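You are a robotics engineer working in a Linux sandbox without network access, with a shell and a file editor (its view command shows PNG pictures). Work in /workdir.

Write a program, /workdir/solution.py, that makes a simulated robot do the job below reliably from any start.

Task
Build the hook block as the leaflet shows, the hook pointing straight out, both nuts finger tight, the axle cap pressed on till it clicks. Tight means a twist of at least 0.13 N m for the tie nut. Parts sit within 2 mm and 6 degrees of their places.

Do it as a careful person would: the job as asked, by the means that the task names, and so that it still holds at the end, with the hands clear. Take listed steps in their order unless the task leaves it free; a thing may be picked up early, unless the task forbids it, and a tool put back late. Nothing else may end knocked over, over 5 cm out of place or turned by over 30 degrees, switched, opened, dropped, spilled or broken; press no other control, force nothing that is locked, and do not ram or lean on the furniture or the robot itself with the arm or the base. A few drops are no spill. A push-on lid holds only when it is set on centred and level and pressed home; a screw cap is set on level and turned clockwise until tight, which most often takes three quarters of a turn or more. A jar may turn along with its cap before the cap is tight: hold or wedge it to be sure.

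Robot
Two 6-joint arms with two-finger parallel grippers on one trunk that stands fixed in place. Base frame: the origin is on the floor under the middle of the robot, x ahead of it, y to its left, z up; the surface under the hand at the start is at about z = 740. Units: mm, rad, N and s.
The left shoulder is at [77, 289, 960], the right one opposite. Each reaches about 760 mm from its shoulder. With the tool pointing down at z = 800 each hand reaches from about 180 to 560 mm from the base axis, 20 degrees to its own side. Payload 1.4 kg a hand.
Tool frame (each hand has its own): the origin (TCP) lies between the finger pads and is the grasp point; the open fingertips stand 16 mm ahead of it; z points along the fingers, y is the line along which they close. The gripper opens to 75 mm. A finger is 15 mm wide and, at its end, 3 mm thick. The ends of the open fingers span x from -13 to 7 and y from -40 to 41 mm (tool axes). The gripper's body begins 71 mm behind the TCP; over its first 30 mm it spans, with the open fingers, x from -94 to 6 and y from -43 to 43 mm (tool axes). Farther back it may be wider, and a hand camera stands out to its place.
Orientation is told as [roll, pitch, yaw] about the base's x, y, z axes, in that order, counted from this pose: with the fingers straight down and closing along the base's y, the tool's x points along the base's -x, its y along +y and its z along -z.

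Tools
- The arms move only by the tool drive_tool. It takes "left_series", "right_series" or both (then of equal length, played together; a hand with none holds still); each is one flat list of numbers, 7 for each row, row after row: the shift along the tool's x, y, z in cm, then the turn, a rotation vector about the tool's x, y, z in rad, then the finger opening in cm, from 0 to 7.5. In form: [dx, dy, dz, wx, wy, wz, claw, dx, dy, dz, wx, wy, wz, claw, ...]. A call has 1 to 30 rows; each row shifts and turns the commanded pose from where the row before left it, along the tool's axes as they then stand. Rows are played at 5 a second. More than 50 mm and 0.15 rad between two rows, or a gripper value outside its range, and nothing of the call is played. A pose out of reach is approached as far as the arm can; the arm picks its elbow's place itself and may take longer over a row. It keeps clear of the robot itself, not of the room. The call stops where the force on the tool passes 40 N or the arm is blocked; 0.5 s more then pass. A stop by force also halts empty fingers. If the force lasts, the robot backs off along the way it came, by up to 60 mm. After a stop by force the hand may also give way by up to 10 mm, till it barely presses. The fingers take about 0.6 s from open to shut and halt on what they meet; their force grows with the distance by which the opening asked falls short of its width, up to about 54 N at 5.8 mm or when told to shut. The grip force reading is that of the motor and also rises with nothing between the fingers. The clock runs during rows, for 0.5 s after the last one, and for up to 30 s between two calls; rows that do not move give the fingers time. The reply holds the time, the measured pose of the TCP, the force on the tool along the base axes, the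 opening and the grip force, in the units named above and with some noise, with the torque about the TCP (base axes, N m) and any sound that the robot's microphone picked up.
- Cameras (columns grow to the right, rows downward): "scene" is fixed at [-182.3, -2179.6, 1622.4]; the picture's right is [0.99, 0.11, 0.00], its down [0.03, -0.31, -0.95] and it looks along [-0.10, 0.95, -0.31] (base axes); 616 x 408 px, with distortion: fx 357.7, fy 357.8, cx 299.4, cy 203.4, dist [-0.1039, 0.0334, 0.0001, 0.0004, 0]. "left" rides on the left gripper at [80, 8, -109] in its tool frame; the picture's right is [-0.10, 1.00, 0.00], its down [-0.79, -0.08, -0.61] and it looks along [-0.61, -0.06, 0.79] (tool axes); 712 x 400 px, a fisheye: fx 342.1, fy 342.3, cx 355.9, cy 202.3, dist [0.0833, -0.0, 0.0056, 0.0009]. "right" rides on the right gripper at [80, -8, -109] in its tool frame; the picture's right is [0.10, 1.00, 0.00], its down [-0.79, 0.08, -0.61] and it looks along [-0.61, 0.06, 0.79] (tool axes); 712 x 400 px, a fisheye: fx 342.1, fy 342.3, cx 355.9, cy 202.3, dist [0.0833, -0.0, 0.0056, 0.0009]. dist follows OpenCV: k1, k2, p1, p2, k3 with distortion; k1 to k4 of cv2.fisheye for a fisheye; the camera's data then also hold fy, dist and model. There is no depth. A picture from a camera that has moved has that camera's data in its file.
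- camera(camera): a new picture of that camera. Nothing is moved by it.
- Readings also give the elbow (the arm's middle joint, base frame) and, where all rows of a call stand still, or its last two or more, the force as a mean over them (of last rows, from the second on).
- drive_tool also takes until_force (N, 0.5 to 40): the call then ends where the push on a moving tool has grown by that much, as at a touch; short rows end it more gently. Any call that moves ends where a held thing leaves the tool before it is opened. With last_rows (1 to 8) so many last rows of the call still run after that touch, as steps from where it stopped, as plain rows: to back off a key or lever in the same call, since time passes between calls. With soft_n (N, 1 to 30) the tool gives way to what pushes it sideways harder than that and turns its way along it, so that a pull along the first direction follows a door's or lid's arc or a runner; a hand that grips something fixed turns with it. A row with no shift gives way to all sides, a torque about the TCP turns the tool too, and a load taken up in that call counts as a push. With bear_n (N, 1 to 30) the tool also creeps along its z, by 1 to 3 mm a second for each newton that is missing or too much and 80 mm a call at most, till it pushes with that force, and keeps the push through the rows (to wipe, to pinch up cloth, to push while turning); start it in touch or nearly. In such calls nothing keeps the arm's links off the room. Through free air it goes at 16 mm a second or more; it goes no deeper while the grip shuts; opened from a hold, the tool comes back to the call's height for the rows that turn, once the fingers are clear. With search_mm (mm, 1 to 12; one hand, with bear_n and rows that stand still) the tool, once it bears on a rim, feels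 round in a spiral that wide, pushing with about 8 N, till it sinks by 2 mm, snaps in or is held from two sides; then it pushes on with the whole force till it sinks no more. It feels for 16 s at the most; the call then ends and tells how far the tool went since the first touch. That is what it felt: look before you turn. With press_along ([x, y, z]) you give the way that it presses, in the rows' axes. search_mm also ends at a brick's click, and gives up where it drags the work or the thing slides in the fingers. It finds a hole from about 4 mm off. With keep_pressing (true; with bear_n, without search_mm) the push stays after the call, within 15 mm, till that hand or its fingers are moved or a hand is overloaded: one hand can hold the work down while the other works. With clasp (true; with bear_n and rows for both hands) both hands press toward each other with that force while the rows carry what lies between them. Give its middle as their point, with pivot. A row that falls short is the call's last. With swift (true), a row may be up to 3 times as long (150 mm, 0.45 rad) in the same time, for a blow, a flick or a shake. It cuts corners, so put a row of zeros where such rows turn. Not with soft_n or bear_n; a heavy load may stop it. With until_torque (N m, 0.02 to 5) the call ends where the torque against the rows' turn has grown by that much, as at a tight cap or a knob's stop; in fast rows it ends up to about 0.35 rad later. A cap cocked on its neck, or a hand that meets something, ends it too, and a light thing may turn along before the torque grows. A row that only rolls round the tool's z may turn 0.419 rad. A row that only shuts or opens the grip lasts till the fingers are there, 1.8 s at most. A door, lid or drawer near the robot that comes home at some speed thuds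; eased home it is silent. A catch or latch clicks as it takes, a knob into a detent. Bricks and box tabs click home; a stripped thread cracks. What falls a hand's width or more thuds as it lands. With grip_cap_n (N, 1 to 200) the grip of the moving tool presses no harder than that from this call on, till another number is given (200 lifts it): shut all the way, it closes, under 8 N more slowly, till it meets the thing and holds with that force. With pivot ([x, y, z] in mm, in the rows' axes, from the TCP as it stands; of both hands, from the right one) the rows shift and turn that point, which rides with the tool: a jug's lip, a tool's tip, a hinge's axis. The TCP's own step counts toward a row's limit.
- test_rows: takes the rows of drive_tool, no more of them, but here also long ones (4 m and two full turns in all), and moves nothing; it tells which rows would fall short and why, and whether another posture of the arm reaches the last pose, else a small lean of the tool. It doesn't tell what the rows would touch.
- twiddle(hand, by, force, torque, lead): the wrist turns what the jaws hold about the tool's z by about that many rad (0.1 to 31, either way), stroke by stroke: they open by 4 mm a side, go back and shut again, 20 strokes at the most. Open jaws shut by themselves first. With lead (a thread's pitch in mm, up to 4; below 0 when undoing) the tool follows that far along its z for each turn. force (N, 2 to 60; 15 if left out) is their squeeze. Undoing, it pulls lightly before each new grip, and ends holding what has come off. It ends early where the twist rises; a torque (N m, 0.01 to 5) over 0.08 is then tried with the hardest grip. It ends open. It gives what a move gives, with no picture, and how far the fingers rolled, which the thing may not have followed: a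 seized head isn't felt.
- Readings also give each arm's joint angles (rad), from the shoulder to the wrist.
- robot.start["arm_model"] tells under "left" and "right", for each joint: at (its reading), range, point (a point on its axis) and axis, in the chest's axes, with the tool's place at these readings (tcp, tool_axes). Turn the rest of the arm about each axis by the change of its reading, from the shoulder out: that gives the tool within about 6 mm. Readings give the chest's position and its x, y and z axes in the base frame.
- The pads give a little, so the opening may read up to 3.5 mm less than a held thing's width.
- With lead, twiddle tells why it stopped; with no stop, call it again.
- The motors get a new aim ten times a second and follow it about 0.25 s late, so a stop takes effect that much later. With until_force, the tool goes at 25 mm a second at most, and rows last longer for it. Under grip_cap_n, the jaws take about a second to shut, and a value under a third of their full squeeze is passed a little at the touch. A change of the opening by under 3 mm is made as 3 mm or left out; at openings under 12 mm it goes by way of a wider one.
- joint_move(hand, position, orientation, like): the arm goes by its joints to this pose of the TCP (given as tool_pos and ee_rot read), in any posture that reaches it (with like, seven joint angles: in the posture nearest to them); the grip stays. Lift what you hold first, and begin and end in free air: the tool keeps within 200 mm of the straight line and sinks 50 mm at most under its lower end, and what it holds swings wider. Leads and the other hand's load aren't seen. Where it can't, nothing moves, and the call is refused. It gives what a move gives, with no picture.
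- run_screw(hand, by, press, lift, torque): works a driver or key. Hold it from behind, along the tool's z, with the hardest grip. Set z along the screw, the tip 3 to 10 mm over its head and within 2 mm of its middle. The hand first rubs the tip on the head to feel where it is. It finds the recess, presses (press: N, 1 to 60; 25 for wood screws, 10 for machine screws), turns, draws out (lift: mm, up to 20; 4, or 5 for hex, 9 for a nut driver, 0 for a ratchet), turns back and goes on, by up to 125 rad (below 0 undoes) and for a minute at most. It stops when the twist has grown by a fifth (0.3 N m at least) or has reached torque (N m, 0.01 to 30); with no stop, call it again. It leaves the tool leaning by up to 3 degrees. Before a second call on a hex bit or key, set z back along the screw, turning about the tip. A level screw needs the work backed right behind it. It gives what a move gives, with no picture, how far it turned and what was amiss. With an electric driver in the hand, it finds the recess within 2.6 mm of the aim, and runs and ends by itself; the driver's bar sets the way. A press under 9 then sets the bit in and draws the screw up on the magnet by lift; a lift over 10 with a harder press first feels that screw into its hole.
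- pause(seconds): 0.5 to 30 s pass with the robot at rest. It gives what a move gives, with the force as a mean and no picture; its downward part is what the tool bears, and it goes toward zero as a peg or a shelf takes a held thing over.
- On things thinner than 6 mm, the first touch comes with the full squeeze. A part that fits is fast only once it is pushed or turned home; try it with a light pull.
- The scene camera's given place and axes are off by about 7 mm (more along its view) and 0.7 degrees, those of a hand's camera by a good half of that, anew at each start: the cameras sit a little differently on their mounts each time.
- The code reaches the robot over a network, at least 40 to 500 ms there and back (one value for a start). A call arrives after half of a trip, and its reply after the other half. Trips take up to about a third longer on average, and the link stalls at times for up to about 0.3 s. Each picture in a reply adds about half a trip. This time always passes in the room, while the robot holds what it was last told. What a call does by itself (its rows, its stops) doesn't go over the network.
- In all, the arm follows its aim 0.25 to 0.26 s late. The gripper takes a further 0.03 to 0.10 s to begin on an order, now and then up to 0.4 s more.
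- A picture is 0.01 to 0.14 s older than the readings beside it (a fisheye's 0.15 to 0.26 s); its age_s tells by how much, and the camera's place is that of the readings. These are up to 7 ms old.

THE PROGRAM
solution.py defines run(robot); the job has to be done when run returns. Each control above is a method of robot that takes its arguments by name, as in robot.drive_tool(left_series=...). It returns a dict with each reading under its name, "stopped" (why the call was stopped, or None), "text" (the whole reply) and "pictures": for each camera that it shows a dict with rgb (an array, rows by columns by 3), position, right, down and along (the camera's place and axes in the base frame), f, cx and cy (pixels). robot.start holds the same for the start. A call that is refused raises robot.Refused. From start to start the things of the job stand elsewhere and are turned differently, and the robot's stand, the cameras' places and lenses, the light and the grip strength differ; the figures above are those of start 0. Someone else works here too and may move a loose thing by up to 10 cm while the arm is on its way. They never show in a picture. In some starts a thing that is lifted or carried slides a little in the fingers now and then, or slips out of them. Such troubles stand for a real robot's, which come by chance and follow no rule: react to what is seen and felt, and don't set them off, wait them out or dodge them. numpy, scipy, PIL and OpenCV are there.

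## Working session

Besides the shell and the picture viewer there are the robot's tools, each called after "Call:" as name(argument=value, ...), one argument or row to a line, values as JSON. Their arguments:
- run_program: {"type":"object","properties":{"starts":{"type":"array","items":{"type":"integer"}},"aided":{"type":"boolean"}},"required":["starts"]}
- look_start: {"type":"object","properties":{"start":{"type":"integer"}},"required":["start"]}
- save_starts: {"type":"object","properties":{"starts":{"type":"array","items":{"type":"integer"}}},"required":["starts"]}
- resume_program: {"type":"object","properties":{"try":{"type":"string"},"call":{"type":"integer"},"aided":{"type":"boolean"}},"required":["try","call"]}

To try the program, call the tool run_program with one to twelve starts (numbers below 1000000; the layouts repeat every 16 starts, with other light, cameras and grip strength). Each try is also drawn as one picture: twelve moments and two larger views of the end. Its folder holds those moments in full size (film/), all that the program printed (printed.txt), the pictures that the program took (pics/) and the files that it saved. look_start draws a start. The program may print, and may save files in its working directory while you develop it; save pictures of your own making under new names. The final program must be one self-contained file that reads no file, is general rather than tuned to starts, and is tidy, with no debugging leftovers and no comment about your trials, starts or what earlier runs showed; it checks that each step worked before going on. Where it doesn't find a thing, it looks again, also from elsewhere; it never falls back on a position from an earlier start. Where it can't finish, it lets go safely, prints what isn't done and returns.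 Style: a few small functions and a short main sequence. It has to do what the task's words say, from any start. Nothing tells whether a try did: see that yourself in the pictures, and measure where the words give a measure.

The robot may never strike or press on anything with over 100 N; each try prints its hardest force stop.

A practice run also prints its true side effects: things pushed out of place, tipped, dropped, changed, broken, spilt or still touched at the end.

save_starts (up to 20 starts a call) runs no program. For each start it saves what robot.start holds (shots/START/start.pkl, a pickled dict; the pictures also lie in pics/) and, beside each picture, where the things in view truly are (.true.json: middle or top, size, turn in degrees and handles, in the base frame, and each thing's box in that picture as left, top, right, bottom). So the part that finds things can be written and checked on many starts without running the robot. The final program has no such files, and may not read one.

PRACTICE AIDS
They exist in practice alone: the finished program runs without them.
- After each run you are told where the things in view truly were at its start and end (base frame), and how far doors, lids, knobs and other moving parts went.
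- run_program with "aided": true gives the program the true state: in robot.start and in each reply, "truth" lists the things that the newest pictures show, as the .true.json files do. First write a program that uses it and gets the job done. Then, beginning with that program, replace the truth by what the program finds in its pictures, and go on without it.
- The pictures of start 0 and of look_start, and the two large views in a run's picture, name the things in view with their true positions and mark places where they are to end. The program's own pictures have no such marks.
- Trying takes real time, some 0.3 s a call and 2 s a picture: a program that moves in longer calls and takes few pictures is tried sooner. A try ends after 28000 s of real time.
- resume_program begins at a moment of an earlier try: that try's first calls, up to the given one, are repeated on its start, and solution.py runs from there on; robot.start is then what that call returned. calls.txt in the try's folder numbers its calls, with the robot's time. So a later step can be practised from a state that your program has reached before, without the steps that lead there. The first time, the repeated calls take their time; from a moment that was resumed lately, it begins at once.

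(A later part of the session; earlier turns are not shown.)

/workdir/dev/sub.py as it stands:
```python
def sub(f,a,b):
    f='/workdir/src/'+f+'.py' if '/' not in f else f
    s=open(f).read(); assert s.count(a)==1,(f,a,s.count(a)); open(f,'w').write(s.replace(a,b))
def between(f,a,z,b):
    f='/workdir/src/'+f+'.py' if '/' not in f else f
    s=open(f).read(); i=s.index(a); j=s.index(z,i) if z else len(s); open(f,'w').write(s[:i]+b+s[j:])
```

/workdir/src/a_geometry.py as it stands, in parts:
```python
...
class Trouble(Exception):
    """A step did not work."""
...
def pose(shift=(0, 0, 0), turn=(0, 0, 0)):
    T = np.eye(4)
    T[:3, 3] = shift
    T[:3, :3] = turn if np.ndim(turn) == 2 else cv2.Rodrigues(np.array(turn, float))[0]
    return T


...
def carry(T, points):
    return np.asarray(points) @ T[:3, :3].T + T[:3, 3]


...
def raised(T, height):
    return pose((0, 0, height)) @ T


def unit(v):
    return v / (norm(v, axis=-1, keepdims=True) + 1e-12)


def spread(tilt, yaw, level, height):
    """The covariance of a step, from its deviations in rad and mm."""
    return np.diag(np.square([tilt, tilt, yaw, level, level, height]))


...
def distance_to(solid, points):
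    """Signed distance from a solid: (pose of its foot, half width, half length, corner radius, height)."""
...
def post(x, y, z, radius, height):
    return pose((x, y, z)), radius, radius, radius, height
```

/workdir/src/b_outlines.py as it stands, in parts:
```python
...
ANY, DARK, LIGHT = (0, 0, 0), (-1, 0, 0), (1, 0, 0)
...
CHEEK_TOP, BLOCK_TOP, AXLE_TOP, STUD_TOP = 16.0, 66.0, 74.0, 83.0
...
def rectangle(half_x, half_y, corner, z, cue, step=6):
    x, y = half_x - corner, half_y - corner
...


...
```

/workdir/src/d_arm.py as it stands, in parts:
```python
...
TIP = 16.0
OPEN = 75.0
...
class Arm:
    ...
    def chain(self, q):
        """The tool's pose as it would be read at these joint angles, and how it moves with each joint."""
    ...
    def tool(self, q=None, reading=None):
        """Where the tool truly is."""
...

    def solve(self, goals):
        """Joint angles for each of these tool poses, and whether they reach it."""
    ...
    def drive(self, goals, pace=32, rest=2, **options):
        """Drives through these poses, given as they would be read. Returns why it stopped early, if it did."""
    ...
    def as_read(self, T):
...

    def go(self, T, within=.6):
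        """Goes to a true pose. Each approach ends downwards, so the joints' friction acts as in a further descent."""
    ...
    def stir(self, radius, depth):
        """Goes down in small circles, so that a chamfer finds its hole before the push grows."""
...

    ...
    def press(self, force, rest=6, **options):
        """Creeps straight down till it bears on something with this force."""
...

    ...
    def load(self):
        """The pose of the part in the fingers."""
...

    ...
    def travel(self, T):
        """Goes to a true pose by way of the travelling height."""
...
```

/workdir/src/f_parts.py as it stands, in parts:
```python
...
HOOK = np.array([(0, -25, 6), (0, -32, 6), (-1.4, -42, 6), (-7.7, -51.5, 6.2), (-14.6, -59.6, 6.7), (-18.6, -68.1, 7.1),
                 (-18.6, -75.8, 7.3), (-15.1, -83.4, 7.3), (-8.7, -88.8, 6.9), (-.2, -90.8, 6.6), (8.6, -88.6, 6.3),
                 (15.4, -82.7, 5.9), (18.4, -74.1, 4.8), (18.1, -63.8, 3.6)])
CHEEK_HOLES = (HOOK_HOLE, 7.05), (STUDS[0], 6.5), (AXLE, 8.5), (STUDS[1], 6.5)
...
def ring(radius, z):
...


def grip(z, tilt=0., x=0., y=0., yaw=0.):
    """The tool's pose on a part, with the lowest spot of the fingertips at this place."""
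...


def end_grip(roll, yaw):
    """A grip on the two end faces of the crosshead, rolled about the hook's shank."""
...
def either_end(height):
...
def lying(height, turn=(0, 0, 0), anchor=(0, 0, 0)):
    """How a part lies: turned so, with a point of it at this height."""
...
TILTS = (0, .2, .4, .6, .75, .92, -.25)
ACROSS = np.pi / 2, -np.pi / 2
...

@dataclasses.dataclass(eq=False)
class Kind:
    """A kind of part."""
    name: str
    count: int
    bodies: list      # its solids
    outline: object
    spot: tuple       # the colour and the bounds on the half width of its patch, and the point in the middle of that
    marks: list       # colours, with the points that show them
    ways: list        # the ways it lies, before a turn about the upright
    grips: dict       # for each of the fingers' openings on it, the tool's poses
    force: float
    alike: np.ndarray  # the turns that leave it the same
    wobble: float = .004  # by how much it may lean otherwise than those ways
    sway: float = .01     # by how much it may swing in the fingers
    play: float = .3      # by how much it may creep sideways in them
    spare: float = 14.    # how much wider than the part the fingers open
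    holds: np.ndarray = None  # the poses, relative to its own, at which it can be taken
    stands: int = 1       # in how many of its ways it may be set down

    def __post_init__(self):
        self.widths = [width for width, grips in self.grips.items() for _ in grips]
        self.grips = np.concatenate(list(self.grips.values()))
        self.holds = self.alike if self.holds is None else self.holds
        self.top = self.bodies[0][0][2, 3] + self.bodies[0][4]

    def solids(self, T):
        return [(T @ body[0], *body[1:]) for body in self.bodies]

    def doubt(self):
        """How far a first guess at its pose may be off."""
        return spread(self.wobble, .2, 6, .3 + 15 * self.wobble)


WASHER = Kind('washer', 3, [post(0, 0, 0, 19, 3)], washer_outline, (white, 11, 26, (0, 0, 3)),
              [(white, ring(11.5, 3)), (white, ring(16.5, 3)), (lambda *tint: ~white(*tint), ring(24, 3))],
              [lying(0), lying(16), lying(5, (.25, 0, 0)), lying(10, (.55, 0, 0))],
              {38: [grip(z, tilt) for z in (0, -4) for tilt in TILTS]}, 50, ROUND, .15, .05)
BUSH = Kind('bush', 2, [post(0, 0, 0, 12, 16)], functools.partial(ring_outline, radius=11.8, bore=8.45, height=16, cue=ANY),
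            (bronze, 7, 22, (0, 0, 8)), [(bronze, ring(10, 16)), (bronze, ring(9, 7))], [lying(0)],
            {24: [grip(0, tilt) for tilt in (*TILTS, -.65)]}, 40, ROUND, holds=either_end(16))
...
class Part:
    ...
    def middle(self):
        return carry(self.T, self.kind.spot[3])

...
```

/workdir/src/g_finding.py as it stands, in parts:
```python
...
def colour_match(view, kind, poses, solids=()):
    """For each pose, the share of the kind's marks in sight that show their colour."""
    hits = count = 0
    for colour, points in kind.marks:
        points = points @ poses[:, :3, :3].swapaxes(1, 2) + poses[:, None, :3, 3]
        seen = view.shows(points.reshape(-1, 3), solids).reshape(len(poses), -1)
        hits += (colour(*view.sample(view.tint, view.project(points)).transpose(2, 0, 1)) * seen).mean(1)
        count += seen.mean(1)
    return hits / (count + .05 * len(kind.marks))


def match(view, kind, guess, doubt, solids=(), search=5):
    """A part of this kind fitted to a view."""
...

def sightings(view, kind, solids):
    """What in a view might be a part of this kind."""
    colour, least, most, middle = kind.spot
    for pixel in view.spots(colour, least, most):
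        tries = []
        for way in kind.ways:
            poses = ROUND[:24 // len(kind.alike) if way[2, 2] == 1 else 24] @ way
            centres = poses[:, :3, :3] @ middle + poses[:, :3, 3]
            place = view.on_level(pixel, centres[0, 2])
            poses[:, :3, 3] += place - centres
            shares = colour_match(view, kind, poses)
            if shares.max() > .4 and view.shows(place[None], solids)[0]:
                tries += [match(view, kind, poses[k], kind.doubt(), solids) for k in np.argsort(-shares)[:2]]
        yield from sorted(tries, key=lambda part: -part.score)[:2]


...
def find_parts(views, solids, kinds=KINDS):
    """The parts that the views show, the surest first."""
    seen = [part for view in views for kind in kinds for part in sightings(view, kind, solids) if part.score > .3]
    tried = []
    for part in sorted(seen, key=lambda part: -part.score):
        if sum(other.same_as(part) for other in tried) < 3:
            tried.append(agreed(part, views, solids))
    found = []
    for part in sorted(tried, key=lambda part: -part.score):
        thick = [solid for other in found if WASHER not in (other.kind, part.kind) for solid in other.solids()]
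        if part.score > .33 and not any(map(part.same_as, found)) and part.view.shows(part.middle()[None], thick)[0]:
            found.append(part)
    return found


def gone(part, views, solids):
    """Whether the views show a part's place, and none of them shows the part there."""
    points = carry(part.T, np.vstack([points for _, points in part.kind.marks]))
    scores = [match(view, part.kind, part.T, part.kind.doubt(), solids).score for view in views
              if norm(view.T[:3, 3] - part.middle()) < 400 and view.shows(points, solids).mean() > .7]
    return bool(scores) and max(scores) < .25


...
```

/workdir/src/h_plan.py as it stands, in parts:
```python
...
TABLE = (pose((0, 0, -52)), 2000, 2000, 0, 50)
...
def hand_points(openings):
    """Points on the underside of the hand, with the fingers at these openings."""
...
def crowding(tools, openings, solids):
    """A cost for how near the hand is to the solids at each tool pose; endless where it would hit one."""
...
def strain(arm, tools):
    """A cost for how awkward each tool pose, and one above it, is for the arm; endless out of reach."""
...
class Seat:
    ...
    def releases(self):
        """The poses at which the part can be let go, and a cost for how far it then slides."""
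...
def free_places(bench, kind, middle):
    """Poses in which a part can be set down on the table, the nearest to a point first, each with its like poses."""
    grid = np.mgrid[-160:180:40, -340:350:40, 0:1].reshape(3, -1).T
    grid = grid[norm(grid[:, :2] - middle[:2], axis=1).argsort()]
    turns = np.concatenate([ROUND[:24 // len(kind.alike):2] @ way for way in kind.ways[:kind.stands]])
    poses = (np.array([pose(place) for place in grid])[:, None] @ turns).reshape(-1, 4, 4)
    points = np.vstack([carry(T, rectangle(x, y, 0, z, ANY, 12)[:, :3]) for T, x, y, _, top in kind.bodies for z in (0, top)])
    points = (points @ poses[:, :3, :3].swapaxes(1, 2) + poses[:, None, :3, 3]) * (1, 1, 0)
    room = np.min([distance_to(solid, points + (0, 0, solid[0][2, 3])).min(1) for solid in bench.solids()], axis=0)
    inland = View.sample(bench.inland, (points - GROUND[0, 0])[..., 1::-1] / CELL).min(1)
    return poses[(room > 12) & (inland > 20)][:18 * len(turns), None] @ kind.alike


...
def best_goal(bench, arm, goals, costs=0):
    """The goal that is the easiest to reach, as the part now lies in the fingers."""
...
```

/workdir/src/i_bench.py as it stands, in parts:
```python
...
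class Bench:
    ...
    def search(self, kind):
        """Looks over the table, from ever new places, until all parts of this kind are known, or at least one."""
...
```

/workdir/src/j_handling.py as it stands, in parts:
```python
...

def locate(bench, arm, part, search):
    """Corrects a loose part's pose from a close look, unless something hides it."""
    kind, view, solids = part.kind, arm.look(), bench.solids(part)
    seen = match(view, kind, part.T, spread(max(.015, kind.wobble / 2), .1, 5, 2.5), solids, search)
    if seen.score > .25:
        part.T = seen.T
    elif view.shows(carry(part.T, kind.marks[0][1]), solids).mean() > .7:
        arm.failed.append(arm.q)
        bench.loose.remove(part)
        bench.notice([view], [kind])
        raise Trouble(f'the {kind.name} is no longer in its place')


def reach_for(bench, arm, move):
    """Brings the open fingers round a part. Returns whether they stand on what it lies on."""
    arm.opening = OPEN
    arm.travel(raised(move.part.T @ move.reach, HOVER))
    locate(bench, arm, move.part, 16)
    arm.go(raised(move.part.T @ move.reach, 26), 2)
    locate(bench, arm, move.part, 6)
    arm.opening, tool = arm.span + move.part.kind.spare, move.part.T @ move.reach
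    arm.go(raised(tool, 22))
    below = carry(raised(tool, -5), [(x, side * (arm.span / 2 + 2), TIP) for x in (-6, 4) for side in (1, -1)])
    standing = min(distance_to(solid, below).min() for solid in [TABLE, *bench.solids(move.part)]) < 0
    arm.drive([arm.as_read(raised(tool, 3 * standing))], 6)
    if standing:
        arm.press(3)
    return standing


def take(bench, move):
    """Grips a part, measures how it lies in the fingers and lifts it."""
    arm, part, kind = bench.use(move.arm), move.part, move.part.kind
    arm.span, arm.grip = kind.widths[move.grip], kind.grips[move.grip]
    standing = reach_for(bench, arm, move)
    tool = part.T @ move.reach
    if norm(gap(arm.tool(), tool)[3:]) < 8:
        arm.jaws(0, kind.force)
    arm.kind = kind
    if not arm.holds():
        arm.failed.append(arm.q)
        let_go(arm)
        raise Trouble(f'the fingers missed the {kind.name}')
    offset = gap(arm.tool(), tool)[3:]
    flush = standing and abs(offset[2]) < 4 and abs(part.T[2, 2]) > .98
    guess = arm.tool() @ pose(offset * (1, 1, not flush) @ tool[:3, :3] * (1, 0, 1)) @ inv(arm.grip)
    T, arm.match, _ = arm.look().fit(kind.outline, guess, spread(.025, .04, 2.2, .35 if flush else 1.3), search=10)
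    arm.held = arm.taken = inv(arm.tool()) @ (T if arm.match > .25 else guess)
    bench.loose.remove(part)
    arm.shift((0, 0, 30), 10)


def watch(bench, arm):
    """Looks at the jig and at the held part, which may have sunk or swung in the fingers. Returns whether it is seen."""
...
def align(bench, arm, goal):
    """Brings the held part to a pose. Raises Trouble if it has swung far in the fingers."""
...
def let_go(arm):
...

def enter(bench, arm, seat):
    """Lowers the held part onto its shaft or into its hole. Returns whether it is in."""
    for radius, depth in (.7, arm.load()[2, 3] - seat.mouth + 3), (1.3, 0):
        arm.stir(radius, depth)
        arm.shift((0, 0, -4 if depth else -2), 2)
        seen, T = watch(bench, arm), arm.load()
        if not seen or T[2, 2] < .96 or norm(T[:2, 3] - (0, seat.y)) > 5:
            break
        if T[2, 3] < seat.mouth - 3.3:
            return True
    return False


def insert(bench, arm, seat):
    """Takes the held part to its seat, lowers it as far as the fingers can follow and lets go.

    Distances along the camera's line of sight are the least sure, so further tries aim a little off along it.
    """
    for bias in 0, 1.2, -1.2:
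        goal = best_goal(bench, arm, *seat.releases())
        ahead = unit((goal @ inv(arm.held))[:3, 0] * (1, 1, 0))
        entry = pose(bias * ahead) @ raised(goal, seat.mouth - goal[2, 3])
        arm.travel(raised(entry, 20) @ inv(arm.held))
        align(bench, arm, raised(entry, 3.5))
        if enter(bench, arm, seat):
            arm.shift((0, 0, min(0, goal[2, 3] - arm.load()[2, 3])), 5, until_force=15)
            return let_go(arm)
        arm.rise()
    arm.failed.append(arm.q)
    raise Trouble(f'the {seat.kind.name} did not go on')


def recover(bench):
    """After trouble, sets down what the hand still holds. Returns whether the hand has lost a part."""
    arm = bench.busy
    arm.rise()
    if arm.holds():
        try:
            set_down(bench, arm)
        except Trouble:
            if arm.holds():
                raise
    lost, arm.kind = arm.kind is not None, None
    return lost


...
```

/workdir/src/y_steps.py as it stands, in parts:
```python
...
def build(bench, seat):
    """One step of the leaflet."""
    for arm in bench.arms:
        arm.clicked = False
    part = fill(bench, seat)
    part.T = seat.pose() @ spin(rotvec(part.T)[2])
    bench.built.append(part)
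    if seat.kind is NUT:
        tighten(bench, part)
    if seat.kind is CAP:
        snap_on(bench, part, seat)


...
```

View /workdir/tmp/a.png

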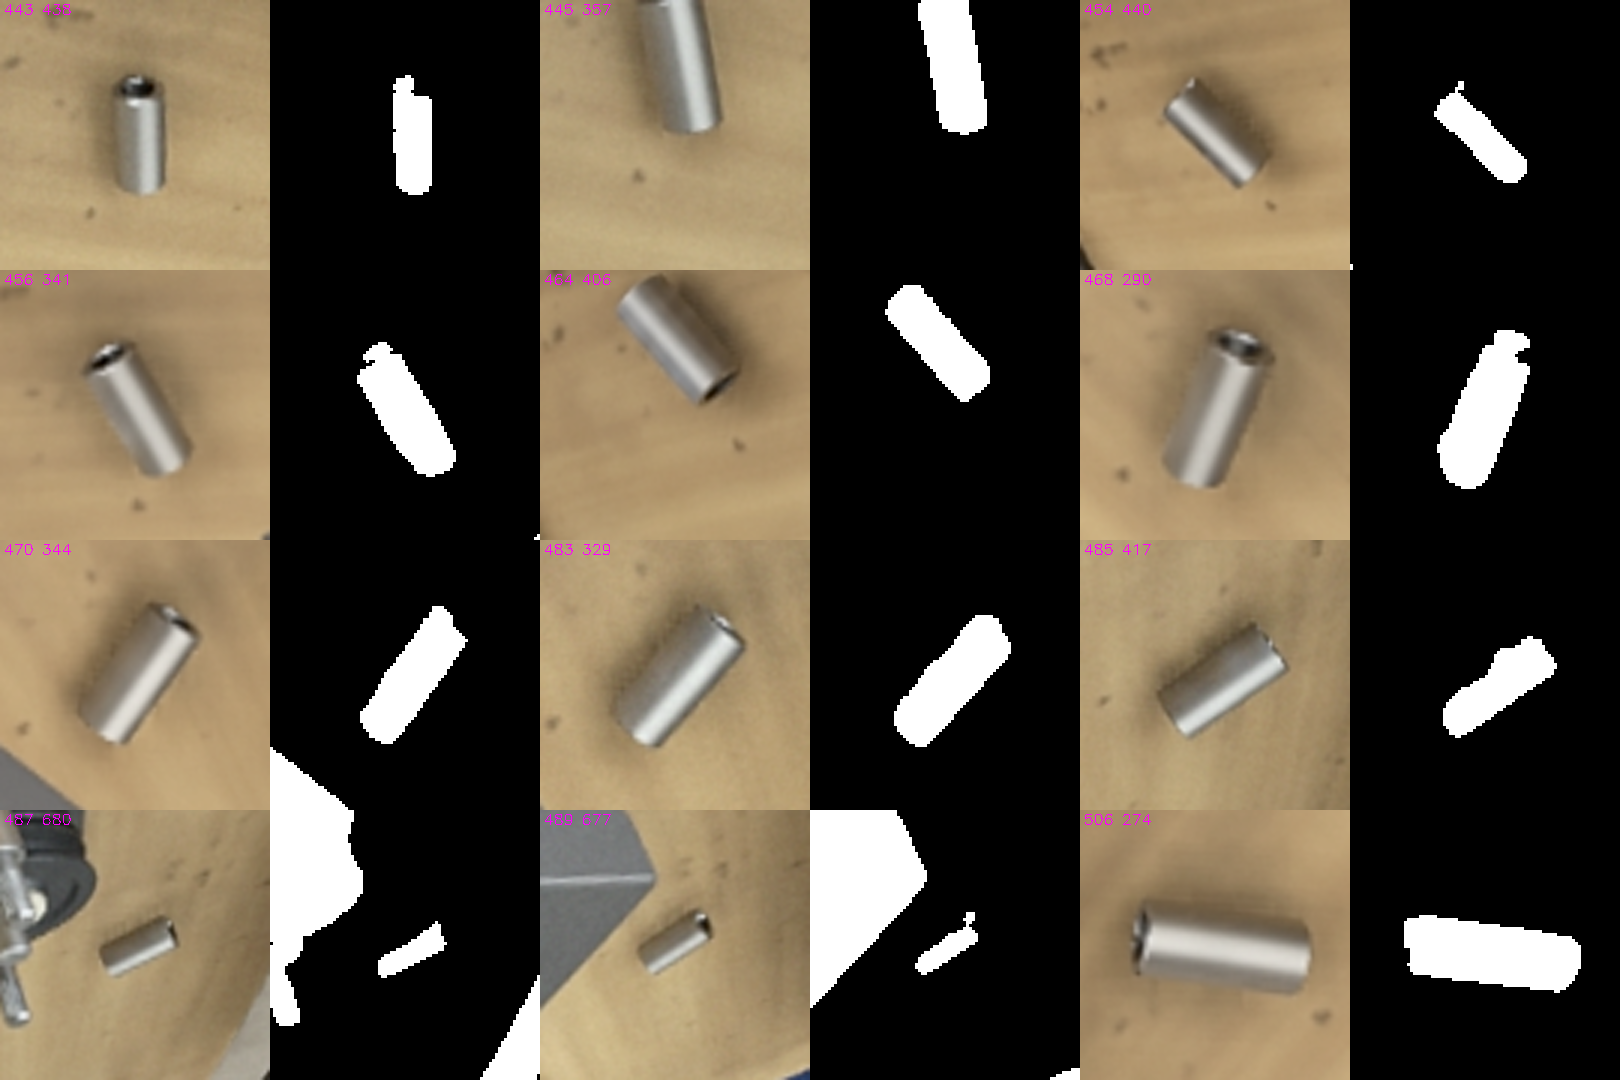

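```bash
cd /workdir && cp -r src tmp/src_ctx8a && cat dev/sub.py && cat > tmp/ed1.py <<'E'
import sys; sys.path.insert(0,'/workdir/dev')
from sub import sub,between
# ---- arm
sub('d_arm',"TRAVEL_HEIGHT = 155.0\n","TRAVEL_HEIGHT = 155.0\nBEAM = pose((0, 0, 800)), 166, 440, 0, 58  # the robot's base, which overhangs the table, in its own frame\n")
sub('d_arm',"""            if self.reply['stopped']:
                break
        return self.reply['stopped']
""","""            if self.reply['stopped'] or 'out of reach' in self.reply['text']:
                return True
        return False
""")
sub('d_arm',"Returns why it stopped early, if it did.","Returns whether it stopped early.")
between('d_arm',"    def rise(self):","    def stir(",'''    def outside(self, T):
        """A pose moved ahead as far as the fingertips need to pass the robot's base on their way up or down."""
        tips = [carry(frame, [(x, y, TIP) for x in (-7, 7) for y in (-41, 41)]) for frame in (inv(self.base) @ T, self.as_read(T))]
        return pose((max(0, BEAM[1] + 10 - np.min(tips, (0, 1))[0]), 0, 0)) @ T

    def lift(self, height):
        low = self.outside(raised(self.tool(), 30))
        self.drive(self.as_read([low, raised(low, height - 30)]), 11)

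    def rise(self):
        """Lifts the hand clear of the studs."""
        self.lift(max(30, STUD_TOP + TIP + 20 - self.tool()[2, 3]))

''')
sub('d_arm',"first = (reached & (q[:, 2] > elbow)).argmax()","first = ((q[:, 2] > elbow) & reached | (q[:, 2] > 1.6)).argmax()")
sub('d_arm',"""        goal = self.as_read(T)
        first, last =""","""        T = self.outside(T)
        first, last =""")
sub('d_arm',"if self.drive([*way, goal]):","if self.drive([*way, self.as_read(T)]):")
sub('d_arm',"""    def heading(self, place):""",'''    def gauge(self, level):
        """Corrects the held part's distance from the camera, knowing that it rests on this level."""
        T = self.load()
        sight = unit(T[:3, 3] - (self.tool() @ self.mount)[:3, 3])
        shift = sight * sight[2] / (sight[2] ** 2 + .08) * np.clip(level - T[2, 3], -6, 6)
        self.held = self.taken = inv(self.tool()) @ pose(shift) @ T

    def heading(self, place):''')
# ---- plan
between('h_plan',"    points = hand_points(openings) @","def strain(",'''    cost = np.zeros(len(tools))
    for solid in solids:
        near = distance_to(solid, tools[:, :3, 3]) < 150
        points = hand_points(openings) @ tools[near, :3, :3].swapaxes(1, 2) + tools[near, None, :3, 3] + (0, 0, 3)
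        room = distance_to(solid, points).min(1)
        cost[near] += np.where(room < 1.5, np.inf, 2 * np.exp(-room / 4))
    return cost


''')
sub('h_plan',"""    q, reached = arm.solve([tools, raised(tools, 40)])
""","""    poses = np.array([tools, raised(tools, 35)])
    q, reached = arm.solve(poses)
""")
sub('h_plan',"np.exp((q[..., 2] - 2.5) / .07)).mean(0)","np.exp((q[..., 2] - 2.6) / .08)).mean(0)")
sub('h_plan',"""    cost += sum(10 * np.exp(-norm(q[0] - bad, axis=1) / .4) for bad in arm.failed)
    return np.where(reached.all(0), cost + 5 * (1 + tools[:, 2, 2]) + 5 * abs(tools[:, 2, 1]), np.inf)
""","""    cost += sum(10 * np.exp(-norm(q[0] - bad, axis=1) / .4) for bad in arm.failed)
    reached = reached.all(0)
    for frames in *(inv(arm.base) @ poses[:, reached]), *arm.chain(q[:, reached])[0]:
        cost[reached] += crowding(frames, (OPEN,), [BEAM])
    return np.where(reached, cost + 5 * (1 + tools[:, 2, 2]) + 5 * abs(tools[:, 2, 1]), np.inf)
""")
# ---- parts
sub('f_parts',"TILTS = (0, .2, .4, .6, .75, .92, -.25)","TILTS = (0, .2, .4, .6, .75, .92, -.25, -.5)")
E
python3 tmp/ed1.py; cat dev/t_plan.py; cat dev/data.py; cat dev/t_det.py
```

```text
def sub(f,a,b):
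    f='/workdir/src/'+f+'.py' if '/' not in f else f
    s=open(f).read(); assert s.count(a)==1,(f,a,s.count(a)); open(f,'w').write(s.replace(a,b))
def between(f,a,z,b):
    f='/workdir/src/'+f+'.py' if '/' not in f else f
    s=open(f).read(); i=s.index(a); j=s.index(z,i) if z else len(s); open(f,'w').write(s[:i]+b+s[j:])
exec(open('/workdir/dev/hdr.py').read()); exec(open('dev/data.py').read())
import os
NAME={k:k.name.split()[-1] for k in KINDS}
from multiprocessing import Pool
def bench_of(s):
    b=Bench.__new__(Bench); b.arms=[]
    for st in pickle.load(open(f'/workdir/runs/{rundir(s)}/arms.pkl','rb')):
        a=Arm.__new__(Arm); a.__dict__.update(st); a.range=a.range+(.1,-.1); a.failed=[]; a.kind=None; b.arms.append(a)
    b.busy=b.arms[1]; b.built=[]; b.loose=[]; fn=f'tmp/bench{s}.pkl'
    if not os.path.exists(fn):
        V,T,J=dataset(s); b.fixtures=find_leaflet(V); b.notice(V); b.fixtures+=find_rests(V,b.solids())
        pickle.dump((b.fixtures,[(KINDS.index(p.kind),p.T,p.score) for p in b.loose]),open(fn,'wb'))
    b.fixtures,L=pickle.load(open(fn,'rb')); b.loose=[Part(KINDS[k],T,sc) for k,T,sc in L]
    b.inland=np.float32(GROUND[...,0]+210); b.fixtures += [(raised(part.T, -part.T[2, 3]), 16, 75, 2, 13) for part in b.loose if part.kind is CHEEK]
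    return b
def one(s):
    b=bench_of(s); out='%d J%s '%(s,inv(b.arms[0].base)[:2,3].round()); t0=time.process_time()
    tl=lambda T:np.arccos(-T[2,2])
    for seat in SEATS:
        out+=NAME[seat.kind][:2]+':'
        if not any(p.kind is seat.kind for p in b.loose): out+='NONE '; continue
        for i in range(4):
            try: m=plan(b,seat)
            except Trouble:
                p=[p for p in b.loose if p.kind is seat.kind]; out+='INF%s'%[carry(inv(b.arms[0].base),q.T[:3,3]).round().astype(int).tolist() for q in p]; b.loose.remove(p[0]); break
            b.busy=m.arm
            out+='%s%.0f'%(m.arm.side[0].upper(),m.cost)+('(%.0f,%.0f)'%(10*tl(m.part.T@m.reach),10*tl(m.goal@m.part.kind.grips[m.grip])) if m.cost>10 else '')
            b.loose.remove(m.part)
            if m.seats: break
            b.loose.append(Part(m.part.kind,m.goal,1)); out+='>'
        b.built.append(Part(seat.kind,seat.pose())); out+=' '
        if seat.kind is NUT:
            try: a,r,ang=plan_stroke(b,b.built[-1]); out+='[%s%.0f,%.0f]'%(a.side[0].upper(),ang*57.3,10*tl(r))
            except Trouble: out+='[INF]'
    return out+'cpu %.0f'%(time.process_time()-t0)
cv2.setNumThreads(1)
if __name__=='__main__':
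    for o in Pool(2).imap(one,eval(sys.argv[1])): print(o,flush=True)
def rundir(s): return f'012_start{s}' if s<9 else f'013_start{s}'
SHORT={'sheave washer':'washer','sheave bush':'bush','rope sheave':'sheave','spacer tube':'spacer','tie nut':'nut','axle cap':'cap','crosshead with hook':'crosshead','drilled cheek':'cheek'}
def dataset(s):
    LOG,V=getlog(rundir(s)); T={}
    for c in LOG:
        for t in c[4].get('truth',[]): T[t['name'],tuple(t['centre'])]=t
    J=np.array([t['centre'] for t in T.values() if t['name']=='studded cheek'][0]); J[2]=740
    return V,[dict(t,name=SHORT.get(t['name'],t['name']),at=np.array(t['centre'])-J) for t in T.values()],J
def ortho(v,z,box=(-330,330,-560,560),res=1.):
    x,y=np.meshgrid(np.arange(box[0],box[1],res),np.arange(box[2],box[3],res),indexing='ij')
    px=v.project(np.stack([x,y,z+0*x],-1)); return v.sample(v.rgb,px),v.sample(v.free,px),px
def replay(s,side,cal=None):
    LOG,V=getlog(rundir(s)); start=pickle.load(open(f'/workdir/shots/{s%16}/start.pkl','rb'))
    class R: pass
    r=R(); r.start=start; a=Arm(r,side); st=[x for x in pickle.load(open(f'/workdir/runs/{rundir(s)}/arms.pkl','rb')) if x['side']==side][0]
    for k in ('zero','axes','points','flange'): setattr(a,k,st[k])
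    reps=[]; 
    for c in LOG:
        if c[2]=='camera':
            if c[3]['camera']==side: reps.append(last)
        else: last=c[4]
    pics=[v.picture for v in V if v.side==side]; it=iter(zip(reps,pics))
    def travel(*x,**k):
        rep,a.pic=next(it); a.take(rep)
    a.travel=travel; a.snap=lambda:(a.pic,a.q,a.reading); a.reps=reps; a.pics=pics
    return a
exec(open('/workdir/dev/hdr.py').read()); exec(open('dev/data.py').read())
NAME={k:k.name.split()[-1] for k in KINDS}
from multiprocessing import Pool
def one(s):
    V,T,J=dataset(s); t0=time.process_time(); out=[]
    L=find_leaflet(V); P=find_parts(V,JIG_SOLIDS+L); R=find_rests(V,JIG_SOLIDS+L+[x for p in P for x in p.solids()])
    for k in KINDS:
        S=[p for p in P if p.kind is k]; tr=[t for t in T if t['name']==NAME[k]]
        cen=lambda p:carry(p.T,(-1.8,-40,28) if k is CROSSHEAD else (0,0,k.bodies[0][4]/2)); o=NAME[k][:2]+':'
        for t in tr:
            near=[p for p in S if norm((cen(p)-t['at'])[:2])<14]
            if not near: o+=' MISS'+str(t['at']); continue
            p=near[0]; S.remove(p); e=cen(p)-t['at']; tilt=np.degrees(np.arccos(p.T[2,2]))
            o+=' %d'%(100*p.score)+(' e%s'%e.round() if norm(e)>4 else '')+(' t%d/%d'%(tilt,t['tilt']) if abs(tilt-t['tilt'])>5 else '')
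        o+=''.join(' F%d@%d,%d'%(100*p.score,*p.T[:2,3]) for p in S); out.append(o)
    t=([t for t in T if t['name']=='leaflet']+[dict(yaw=-90,at=np.zeros(3))])[0]; yaw=np.radians(t['yaw']+90); f=t['at']-spin(yaw)[:3,0]*96.5
    out.append('\n     leaf '+(str((inv(pose(f*(1,1,0))@spin(yaw))@L[0][0]@pose((-60,0,0)))[:2,3].round())+' %.0fdeg w%d'%(np.degrees(np.arctan2(-L[0][0][0,1],L[0][0][1,1])-yaw),L[0][2]) if L else 'MISS'))
    out.append('rests '+' '.join('(%d,%d %dx%d)'%(*r[0][:2,3],2*r[2],2*r[1]) for r in R)+' true '+' '.join('(%d,%d %d)'%(*t['at'][:2],t['size'][0]) for t in T if 'rest' in t['name'] and 'cheek' not in t['name']))
    return '%d '%s+' '.join(out)+' cpu %.0f'%(time.process_time()-t0)
cv2.setNumThreads(1)
for o in Pool(2).imap(one,eval(sys.argv[1])): print(o,flush=True)
```

```bash
cd /workdir && python3 - <<'E'
import glob,re,collections,numpy as np
M={'washer':74,'bush':74,'sheave':74,'spacer':83,'crosshead':16,'drilled':83,'nut':83,'axle':74}
R=collections.defaultdict(list); E=collections.defaultdict(list)
for f in sorted(glob.glob('runs/03[346]_start*/trace.txt')):
    L=open(f).read().split('\n')
    for i,l in enumerate(L):
        if l.startswith('STEP'): k=l.split()[2]
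        if l.strip().startswith('stir') and 'watch' in L[i+2]:
            w=L[i+2]; at=[float(x) for x in re.search(r' at \[(.*?)\]',w)[1].split()]; m=re.search(r'true-est \[(.*?)\]',w)
            F=float(re.search(r'F \[(.*?)\]',L[i+1])[1].split(',')[2]); F0=float(re.search(r'F \[(.*?)\]',l)[1].split(',')[2])
            e=[float(x) for x in m[1].split()] if m else [9,9,9]
            R[k].append('%.1f%s/%+.0f/%.0f'%(at[2]-M[k],'b' if '1.3' in l[:10] else '',e[2],F))
for k,v in R.items(): print(k,' '.join(sorted(v,key=lambda s:float(s.split('/')[0].rstrip('b')))))
E
```

```text
washer -9.4b/-0/-0 -9.0/+0/0 -8.4/-0/0 -8.3/-0/2 -8.1/-0/1 -8.1/-0/-0 -8.1/+1/0 -8.1/-0/0 -7.8/+1/1 -7.8/+0/1 -7.7/+0/1 -7.4/+1/0 -7.3/-0/1 -7.2/-0/1 -7.2/+1/0 -7.1/+2/1 -7.0/-0/1 -7.0/+2/1 -6.8/-1/2 -6.8/-1/1 -6.8/+0/1 -6.8/+1/1 -6.6/+0/1 -6.5/+0/0 -6.5/-0/1 -6.1/+1/1 -6.0/+0/2 -6.0b/+0/2 -5.8/+1/1 -5.7/+2/2 -5.7/+0/0 -5.7/+0/0 -5.6/+0/2 -5.4/+2/2 -5.4/+1/2 -5.2/+1/2 -5.1/+1/2 -5.0/+0/2 -4.9/+1/1 -4.9/+1/2 -4.9/-1/1 -4.6/+1/5 -4.6/+0/1 -4.4/-0/1 -3.8/+0/6 -3.4/-0/2 -3.2/+4/7 -2.7/+3/8 -2.6b/+3/12 -2.6b/+3/9 -2.5/+3/8 -1.7/+0/5 -0.7/+0/7 -0.5/+1/10 -0.5b/+1/15 -0.4b/+1/15 -0.3/+1/5 -0.3/+1/10
bush -8.3/+0/1 -7.9/-0/0 -7.7/-0/1 -7.6/+2/2 -7.6/+1/0 -7.5/+0/1 -7.5/+0/0 -7.2/+0/1 -7.2/+0/0 -7.1/+0/-0 -7.1/+1/0 -7.1/+0/2 -6.8/+2/0 -6.8/+1/1 -6.7/-0/2 -6.6/-0/2 -6.5/-0/1 -6.4/+1/1 -6.4/-1/0 -6.3/+0/1 -6.1/+0/1 -6.0/+1/1 -6.0/+1/0 -6.0/+1/0 -5.7/+1/0 -5.7/-0/1 -5.7/-0/0 -5.3/+2/1 -5.2/-1/0 -5.0/+1/1 -4.7/+3/0 -3.4/+3/7 -0.8b/-0/11 -0.5/-0/9
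sheave -7.8/-5/-4 -7.8/+1/-2 -7.7/-0/-3 -7.5/-0/-2 -7.5/+0/-4 -7.4/+0/-2 -7.4/-1/-3 -7.3/-1/-2 -7.3/+0/-3 -7.2/-5/-4 -7.2/-1/-3 -7.1/-1/-2 -7.1/+0/-3 -6.8/-0/-3 -6.8/-0/-3 -6.8/-0/-2 -6.5/-0/-3 -6.5/-0/-2 -6.5/-0/-3 -6.4/+0/-4 -6.4/-1/-3 -6.1/+0/-3 -6.1/+0/-2 -6.0/+0/-2 -6.0/-0/-3 -6.0/-0/-3 -5.9/-0/-3 -5.8/-0/-3 -5.6/-0/-3 -5.3/-1/-4 -4.6/-0/-3
spacer -8.6b/+1/-0 -8.2/+2/0 -7.6/+9/-0 -7.6b/-0/1 -7.5/+2/-1 -7.2/+0/1 -7.1/+9/2 -7.0/+9/1 -6.9/+9/2 -6.9/-1/1 -6.7/+1/1 -6.6/-0/1 -6.5/+0/0 -6.4/-2/1 -6.4/+1/-1 -6.4/+2/-0 -6.3/+9/1 -6.3/+1/0 -6.3/+0/0 -6.0/+2/0 -5.6/+1/1 -5.5/+9/1 -5.5/+9/1 -5.5/-2/0 -5.4/+0/1 -5.2/+1/1 -4.9/+9/1 -1.5/+0/6 -0.9/-0/8 1.2/-1/5
crosshead -7.1/+0/-2 -6.7/+0/-2 -6.7/-1/-4 -6.4/+2/-6 -6.2/-1/-4 -6.1/-1/-2 -6.1/+0/-4 -5.9/-0/-4 -5.9/-0/-4 -5.8/-0/-5 -5.5/-0/-4 -5.5/+3/-4 -5.4/-1/-4 -4.9/+4/1
drilled -7.3/-1/-5 -6.5/-0/-5 -6.4/+0/-6 -6.1/+0/-5 -6.0/+2/-4 -5.9/-0/-4 -5.7/-0/-4 -5.5/-0/-4 -5.4/-1/-4 -4.3/-2/-5 0.3/-0/7 0.3b/-0/8
nut -7.7/+1/-0 -7.3/+0/2 -7.2/+0/3 -7.2/+0/0 -6.9/-0/6 -6.8/-0/3 -6.8/-0/2 -6.8/-0/0 -6.7/-0/2 -6.4/-1/3 -6.2/+1/1 -5.8/+1/2 -5.7/+1/1 -5.6/+1/0 -5.6/-1/5 -5.2/+0/0 -5.2/+4/2 -3.2/+1/6 -2.9/+1/6 -2.7/+8/5 -2.2/+2/1 -1.9/-4/11 -0.7/+1/10 0.4b/-0/16 0.6/-1/14
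axle -6.6/+0/2 -6.0/+2/4 -5.9/+0/0 -5.6/-1/1 -5.5/+1/1 -5.1/+1/1 -5.1b/-0/6 -1.2/-1/7
```

```bash
cd /workdir && cat > tmp/ed2.py <<'E'
import sys; sys.path.insert(0,'/workdir/dev')
from sub import sub,between
between('f_parts',"@dataclasses.dataclass(eq=False)\nclass Kind:","@dataclasses.dataclass(eq=False)\nclass Part:",'''@dataclasses.dataclass
class Look:
    """How a part shows on the table."""
    spot: tuple  # the colour and the bounds on the half width of its patch, and the point in the middle of that
    marks: list  # colours, with the points that show them
    ways: list = (np.eye(4),)  # the ways it lies, before a turn about the upright


def other_than(colour):
    return lambda *tint: ~colour(*tint)


def on_its_side(colour, radius, height):
    """The look of a cylinder that has fallen over."""
    along = np.linspace((0, 0, 3), (0, 0, height - 3), 8)
    around = [(0, side * (radius + 7), z) for side in (1, -1) for z in (3, height - 3)] + [(0, 0, -13), (0, 0, height + 13)]
    return Look((colour, 4, 20, (0, 0, height / 2)), [(colour, along)] * 2 + [(other_than(colour), np.array(around))],
                [lying(radius, (0, np.pi / 2, 0))])


@dataclasses.dataclass(eq=False)
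class Kind:
    """A kind of part."""
    name: str
    count: int
    bodies: list      # its solids
    outline: object
    looks: list       # its usual look, and that after a fall if it differs
    grips: dict       # for each of the fingers' openings on it, the tool's poses
    force: float
    alike: np.ndarray  # the turns that leave it the same
    wobble: float = .004  # by how much it may lean otherwise than its ways
    sway: float = .01     # by how much it may swing in the fingers
    play: float = .3      # by how much it may creep sideways in them
    spare: float = 14.    # how much wider than the part the fingers open
    holds: np.ndarray = None  # the poses, relative to its own, at which it can be taken
    stands: int = 1       # in how many of its ways it may be set down

    def __post_init__(self):
        self.widths = [width for width, grips in self.grips.items() for _ in grips]
        self.grips = np.concatenate(list(self.grips.values()))
        self.holds = self.alike if self.holds is None else self.holds
        self.top = self.bodies[0][0][2, 3] + self.bodies[0][4]

    def solids(self, T):
        return [(T @ body[0], *body[1:]) for body in self.bodies]

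    def look(self, T):
        return self.looks[-1 if abs(T[2, 2]) < .5 else 0]

    def doubt(self):
        """How far a first guess at its pose may be off."""
        return spread(self.wobble, .2, 6, .3 + 15 * self.wobble)


WASHER = Kind('washer', 3, [post(0, 0, 0, 19, 3)], washer_outline,
              [Look((white, 11, 26, (0, 0, 3)),
                    [(white, ring(11.5, 3)), (white, ring(16.5, 3)), (other_than(white), ring(24, 3))],
                    [lying(0), lying(16), lying(5, (.25, 0, 0)), lying(10, (.55, 0, 0))])],
              {38: [grip(z, tilt) for z in (0, -4) for tilt in TILTS]}, 50, ROUND, .15, .05)
BUSH = Kind('bush', 2, [post(0, 0, 0, 12, 16)], functools.partial(ring_outline, radius=11.8, bore=8.45, height=16, cue=ANY),
            [Look((bronze, 7, 22, (0, 0, 8)), [(bronze, ring(10, 16)), (bronze, ring(9, 7))]), on_its_side(bronze, 12, 16)],
            {24: [grip(0, tilt) for tilt in (*TILTS, -.65)]}, 40, ROUND, holds=either_end(16))
SHEAVE = Kind('sheave', 2, [post(0, 0, 0, 42, 16)], sheave_outline,
              [Look((grey, 35, 56, (0, 0, 12)), [(grey, ring(37, 16)), (grey, ring(24, 16))])],
              {32.5: [grip(9, tilt, -4 * np.clip(tilt / .3, -1, 1), y) for y in (25, -25) for tilt in (0, .2, .4, .55, -.2)]},
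              60, ROUND, sway=.08, play=4, spare=9)
SPACER = Kind('spacer', 2, [post(0, 0, 0, 10, 42)], functools.partial(ring_outline, radius=9.9, bore=6.4, height=42, cue=ANY),
              [Look((grey, 6, 19, (0, 0, 42)), [(grey, ring(8.3, 42)), (dark, ring(2, 42))]), on_its_side(grey, 10, 42)],
              {20: [grip(22, tilt) for tilt in (*TILTS, -.65)]}, 40, ROUND, holds=either_end(42))
CROSSHEAD = Kind('crosshead', 1, [(pose((0, 0, 7.5)), 16, 22, 1, 41), post(0, 0, 0, 7, 56),
                                  (pose((0, -36, 22)), 6, 15, 1, 12), post(0, -73, 21, 25, 14)], crosshead_outline,
                 [Look((scarlet, 13, 36, (0, -68, 28)),
                       [(scarlet, np.c_[HOOK[4:, :2], [28] * 10]), *((dark, ring(12, z) * (1, 1.4, 1)) for z in (17, 39))],
                       [lying(height, Rotation.from_euler('yx', (roll, dip)).as_matrix(), (0, 0, 28)) for height, roll, dip
                        in ((28.6, 0, .25), (18, 1.57, -.15), (18, -1.57, -.15), (36.5, 0, 0), (28.6, np.pi, .25))])],
                 {32: [grip(26, tilt, y=y, yaw=yaw) for yaw, y in zip(ACROSS, (-16, -11)) for tilt in (0, .2, .4, .6, -.25)],
                  44: [end_grip(side * roll, yaw) for yaw in (0, np.pi) for side in (1, -1) for roll in (.8, 1.57, 2.35)]},
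                 60, ROUND[:1], .15, .2, 1.2, stands=3)
CHEEK = Kind('drilled cheek', 1, [(pose(), 27, 94, 12, 8)], cheek_outline,
             [Look((yellow, 18, 40, (0, 0, 8)),
                   [(yellow, rectangle(20, 84, 8, 8, ANY, 20)[:, :3]), (dark, np.array([(0, y, 8) for y, _ in CHEEK_HOLES]))],
                   [lying(0), lying(16)])],
             {54: [grip(0, tilt, yaw=yaw) for yaw in ACROSS for tilt in (0, .2, .4, .6, .75)]}, 60, ROUND[:1], sway=.05, spare=20,
             holds=np.array([pose((0, 0, -18 * abs(roll)), (0, roll, 0)) for roll in (0, .15, -.15, .3, -.3)]))
NUT = Kind('nut', 2, [post(0, 0, 0, 11, 12)], nut_outline, [Look((grey, 6, 17, (0, 0, 12)), [(grey, ring(8, 12))])],
           {19: [grip(0, tilt) for tilt in TILTS]}, 25, ROUND[::4])
CAP = Kind('axle cap', 1, [post(0, 0, 0, 13, 13)], functools.partial(ring_outline, radius=12.8, bore=0, height=12.5, cue=DARK),
           [Look((charcoal, 8, 21, (0, 0, 12)), [(charcoal, ring(9, 13)), (charcoal, ring(3, 13))])],
           {26: [grip(0, tilt) for tilt in TILTS]}, 25, ROUND)
HOOK_END = dataclasses.replace(CROSSHEAD, grips={49: [grip(20, tilt, -1.3, -73, yaw) for yaw in ACROSS for tilt in TILTS]})
KINDS = WASHER, BUSH, SHEAVE, SPACER, CROSSHEAD, CHEEK, NUT, CAP


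''')
sub('f_parts',"return carry(self.T, self.kind.spot[3])","return carry(self.T, self.kind.look(self.T).spot[3])")
sub('g_finding',"""    hits = count = 0
    for colour, points in kind.marks:""","""    hits, count, marks = 0, 0, kind.look(poses[0]).marks
    for colour, points in marks:""")
sub('g_finding',"len(kind.marks))","len(marks))")
sub('g_finding','''def sightings(view, kind, solids):
    """What in a view might be a part of this kind."""
    colour, least, most, middle = kind.spot
''','''def sightings(view, kind, look, solids):
    """What in a view might be a part of this kind with this look."""
    colour, least, most, middle = look.spot
''')
sub('g_finding',"for way in kind.ways:","for way in look.ways:")
sub('g_finding',"""    seen = [part for view in views for kind in kinds for part in sightings(view, kind, solids) if part.score > .3]
""","""    seen = [part for view in views for kind in kinds for look in kind.looks
            for part in sightings(view, kind, look, solids) if part.score > .3]
""")
sub('g_finding',"in part.kind.marks]))","in part.kind.look(part.T).marks]))")
sub('h_plan',"kind.ways[:kind.stands]","kind.looks[0].ways[:kind.stands]")

between('j_handling',"def locate(","def reach_for(",'''def locate(bench, arm, part, search):
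    """Corrects a part's pose from a close look. Returns whether it is seen there."""
    doubt = spread(max(.015, part.kind.wobble / 2), .1, 5, 2.5)
    seen = match(arm.look(), part.kind, part.T, doubt, bench.solids(), search)
    if seen.score > .25:
        part.T = seen.T
    return seen.score > .25


''')
sub('j_handling',"    locate(bench, arm, move.part, 16)\n","""    if not locate(bench, arm, move.part, 16):
        raise Trouble(f'the {move.part.kind.name} is no longer in its place')
""")
sub('j_handling',"[TABLE, *bench.solids(move.part)]","[TABLE, *bench.solids()]")
sub('j_handling',"""    standing = reach_for(bench, arm, move)
""","""    bench.loose.remove(part)
    standing = reach_for(bench, arm, move)
""")
sub('j_handling',"""        arm.failed.append(arm.q)
        let_go(arm)
""","""        let_go(arm)
""")
sub('j_handling',"""    bench.loose.remove(part)
    arm.shift((0, 0, 30), 10)
""","""    arm.lift(30)
""")
between('j_handling',"def enter(","def recover(",'''def enter(bench, arm, seat):
    """Lowers the held part onto its shaft or into its hole. Returns whether it is in."""
    for radius, depth in (.7, arm.load()[2, 3] - seat.mouth + 3), (1.3, 0):
        arm.stir(radius, depth)
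        arm.shift((0, 0, -4 if depth else -2), 2)
        seen, T = watch(bench, arm), arm.load()
        if not seen or T[2, 2] < .96 or norm(T[:2, 3] - (0, seat.y)) > 5:
            return False
        if T[2, 3] < seat.mouth - 4.6:
            return True
    arm.gauge(seat.mouth - .2)
    return False


def sound(bench, arm, seat):
    """Stands the held part beside its hole for a moment, to learn just how it lies in the fingers."""
    spot = pose((0, seat.y - 16, seat.mouth))
    arm.travel(raised(spot, 20) @ inv(arm.held))
    watch(bench, arm)
    arm.go(raised(spot, 6) @ inv(arm.held), 1.5)
    arm.press(3, 12)
    watch(bench, arm)
    arm.gauge(seat.mouth)
    arm.lift(30)


def insert(bench, arm, seat):
    """Takes the held part to its seat, lowers it as far as the fingers can follow and lets go.

    Distances along the camera's line of sight are the least sure, so further tries aim a little off along it.
    """
    if seat.kind is CROSSHEAD:
        sound(bench, arm, seat)
    for bias in 0, -.7, .9, -1.6:
        goal = best_goal(bench, arm, *seat.releases())
        ahead = unit((goal @ inv(arm.held))[:3, 0] * (1, 1, 0))
        entry = pose(bias * ahead) @ raised(goal, seat.mouth - goal[2, 3])
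        arm.travel(raised(entry, 20) @ inv(arm.held))
        align(bench, arm, raised(entry, 3.5))
        if enter(bench, arm, seat):
            arm.shift((0, 0, min(0, goal[2, 3] - arm.load()[2, 3])), 5, until_force=15)
            if goal[2, 3] < seat.z + 1:
                arm.press(3)
            return let_go(arm)
        arm.rise()
    raise Trouble(f'the {seat.kind.name} did not go on')


''')
sub('y_steps',"""    except Trouble:
        return recover(bench)""","""    except Trouble:
        move.arm.failed.append(move.arm.q)
        return recover(bench)""")
sub('y_steps',"arm.clicked = False","arm.failed, arm.clicked = [], False")
E
python3 tmp/ed2.py; grep -n "\.marks\|\.spot\|\.ways" src/*.py dev/devlib.py | grep -v "look"; python3 dev/t_det.py "range(1,17)" | grep -v leaf
```

```text
src/g_finding.py:23:    for pixel in view.spots(colour, least, most):
1 wa: 80 79 80 bu: 68 57 sh: 76 76 sp: 71 71 F39@41,64 cr: 55 ch: 77 F53@0,0 F36@109,-216 nu: 69 71 ca: 74 
2 wa: 80 78 80 bu: 61 49 sh: 73 75 sp: 69 71 F50@39,76 F45@39,-28 F44@39,-18 F38@-37,-202 cr: 60 ch: 66 F42@-1,0 nu: 70 74 ca: 70 
3 wa: 81 81 71 F33@238,-70 bu: 59 64 sh: 73 77 sp: 66 67 F39@40,29 F37@4,106 F36@54,176 F33@-15,104 cr: 65 ch: 69 F46@-2,0 nu: 66 67 ca: 64 
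4 wa: 79 80 79 bu: 56 55 sh: 77 78 sp: MISS[188.  82.  21.] 74 F39@60,361 F38@59,175 F36@39,-30 F33@0,-248 cr: 54 ch: 75 F50@-1,0 F39@87,-281 nu: 69 72 ca: 75 
5 wa: 80 75 80 bu: MISS[-154.  165.    8.] 65 sh: 79 80 sp: 71 75 F41@41,70 F34@71,-321 cr: 62 ch: 79 F49@-1,0 nu: 63 68 ca: 70 
6 wa: 80 80 79 bu: 57 56 sh: 80 75 sp: 71 70 cr: 68 ch: 69 F43@-1,0 nu: 69 72 ca: 66 
7 wa: 78 79 77 bu: 58 66 sh: 75 76 sp: 68 72 F41@41,64 F33@78,-353 F33@70,351 cr: 62 ch: 77 F52@-1,0 F41@121,-281 nu: 73 64 ca: 72 
8 wa: 79 79 78 F42@-36,228 bu: 60 61 sh: 78 78 sp: 75 69 F38@-10,105 F37@40,96 F35@59,176 cr: 67 ch: 74 F50@-2,1 F36@102,-286 nu: 73 69 F36@-31,239 ca: 76 
9 wa: 79 79 80 bu: 52 53 sh: 77 77 sp: 71 77 F49@40,33 F41@65,168 F40@59,176 F37@39,-85 cr: 44 ch: 67 F49@-1,1 nu: 74 72 ca: 71 
10 wa: 80 77 75 bu: 59 64 sh: 75 68 sp: 76 74 F43@40,106 F37@40,-65 F36@-6,107 F35@57,362 F35@39,75 cr: 49 ch: 73 F51@-1,0 F49@71,-248 nu: 71 67 ca: 69 
11 wa: 79 77 79 bu: 58 52 sh: 70 75 sp: 74 73 F46@39,-64 F44@39,35 F38@38,-28 F37@-38,-259 F36@58,176 cr: 67 ch: 77 F46@105,-228 F42@-2,1 nu: 63 68 ca: 73 
12 wa: 78 e[ 5.  3. -1.] 77 80 bu: 67 59 sh: 74 78 sp: 74 70 F36@61,219 cr: 62 ch: 75 F44@-2,0 nu: 68 76 ca: 74 
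13 wa: 78 74 78 bu: 44 e[-4. -1.  4.] t90/0 51 sh: 65 77 sp: 69 65 F36@57,177 cr: 63 ch: 65 F46@-2,0 nu: 58 69 ca: 65 
14 wa: 79 80 78 bu: 66 45 sh: 75 70 sp: 73 77 F37@53,176 cr: 65 ch: 79 F45@-2,0 F36@129,-182 nu: 71 70 ca: 72 
15 wa: 79 80 79 bu: 54 66 sh: 77 76 sp: 73 76 F45@39,95 F39@39,-80 F39@40,59 cr: 46 ch: 56 nu: 70 71 ca: 69 
16 wa: 79 80 72 bu: 51 58 sh: 75 67 sp: 76 76 F43@41,33 F41@39,-28 F35@39,-33 F34@54,176 cr: 61 ch: 69 F45@-1,1 nu: 72 69 ca: 70 
```

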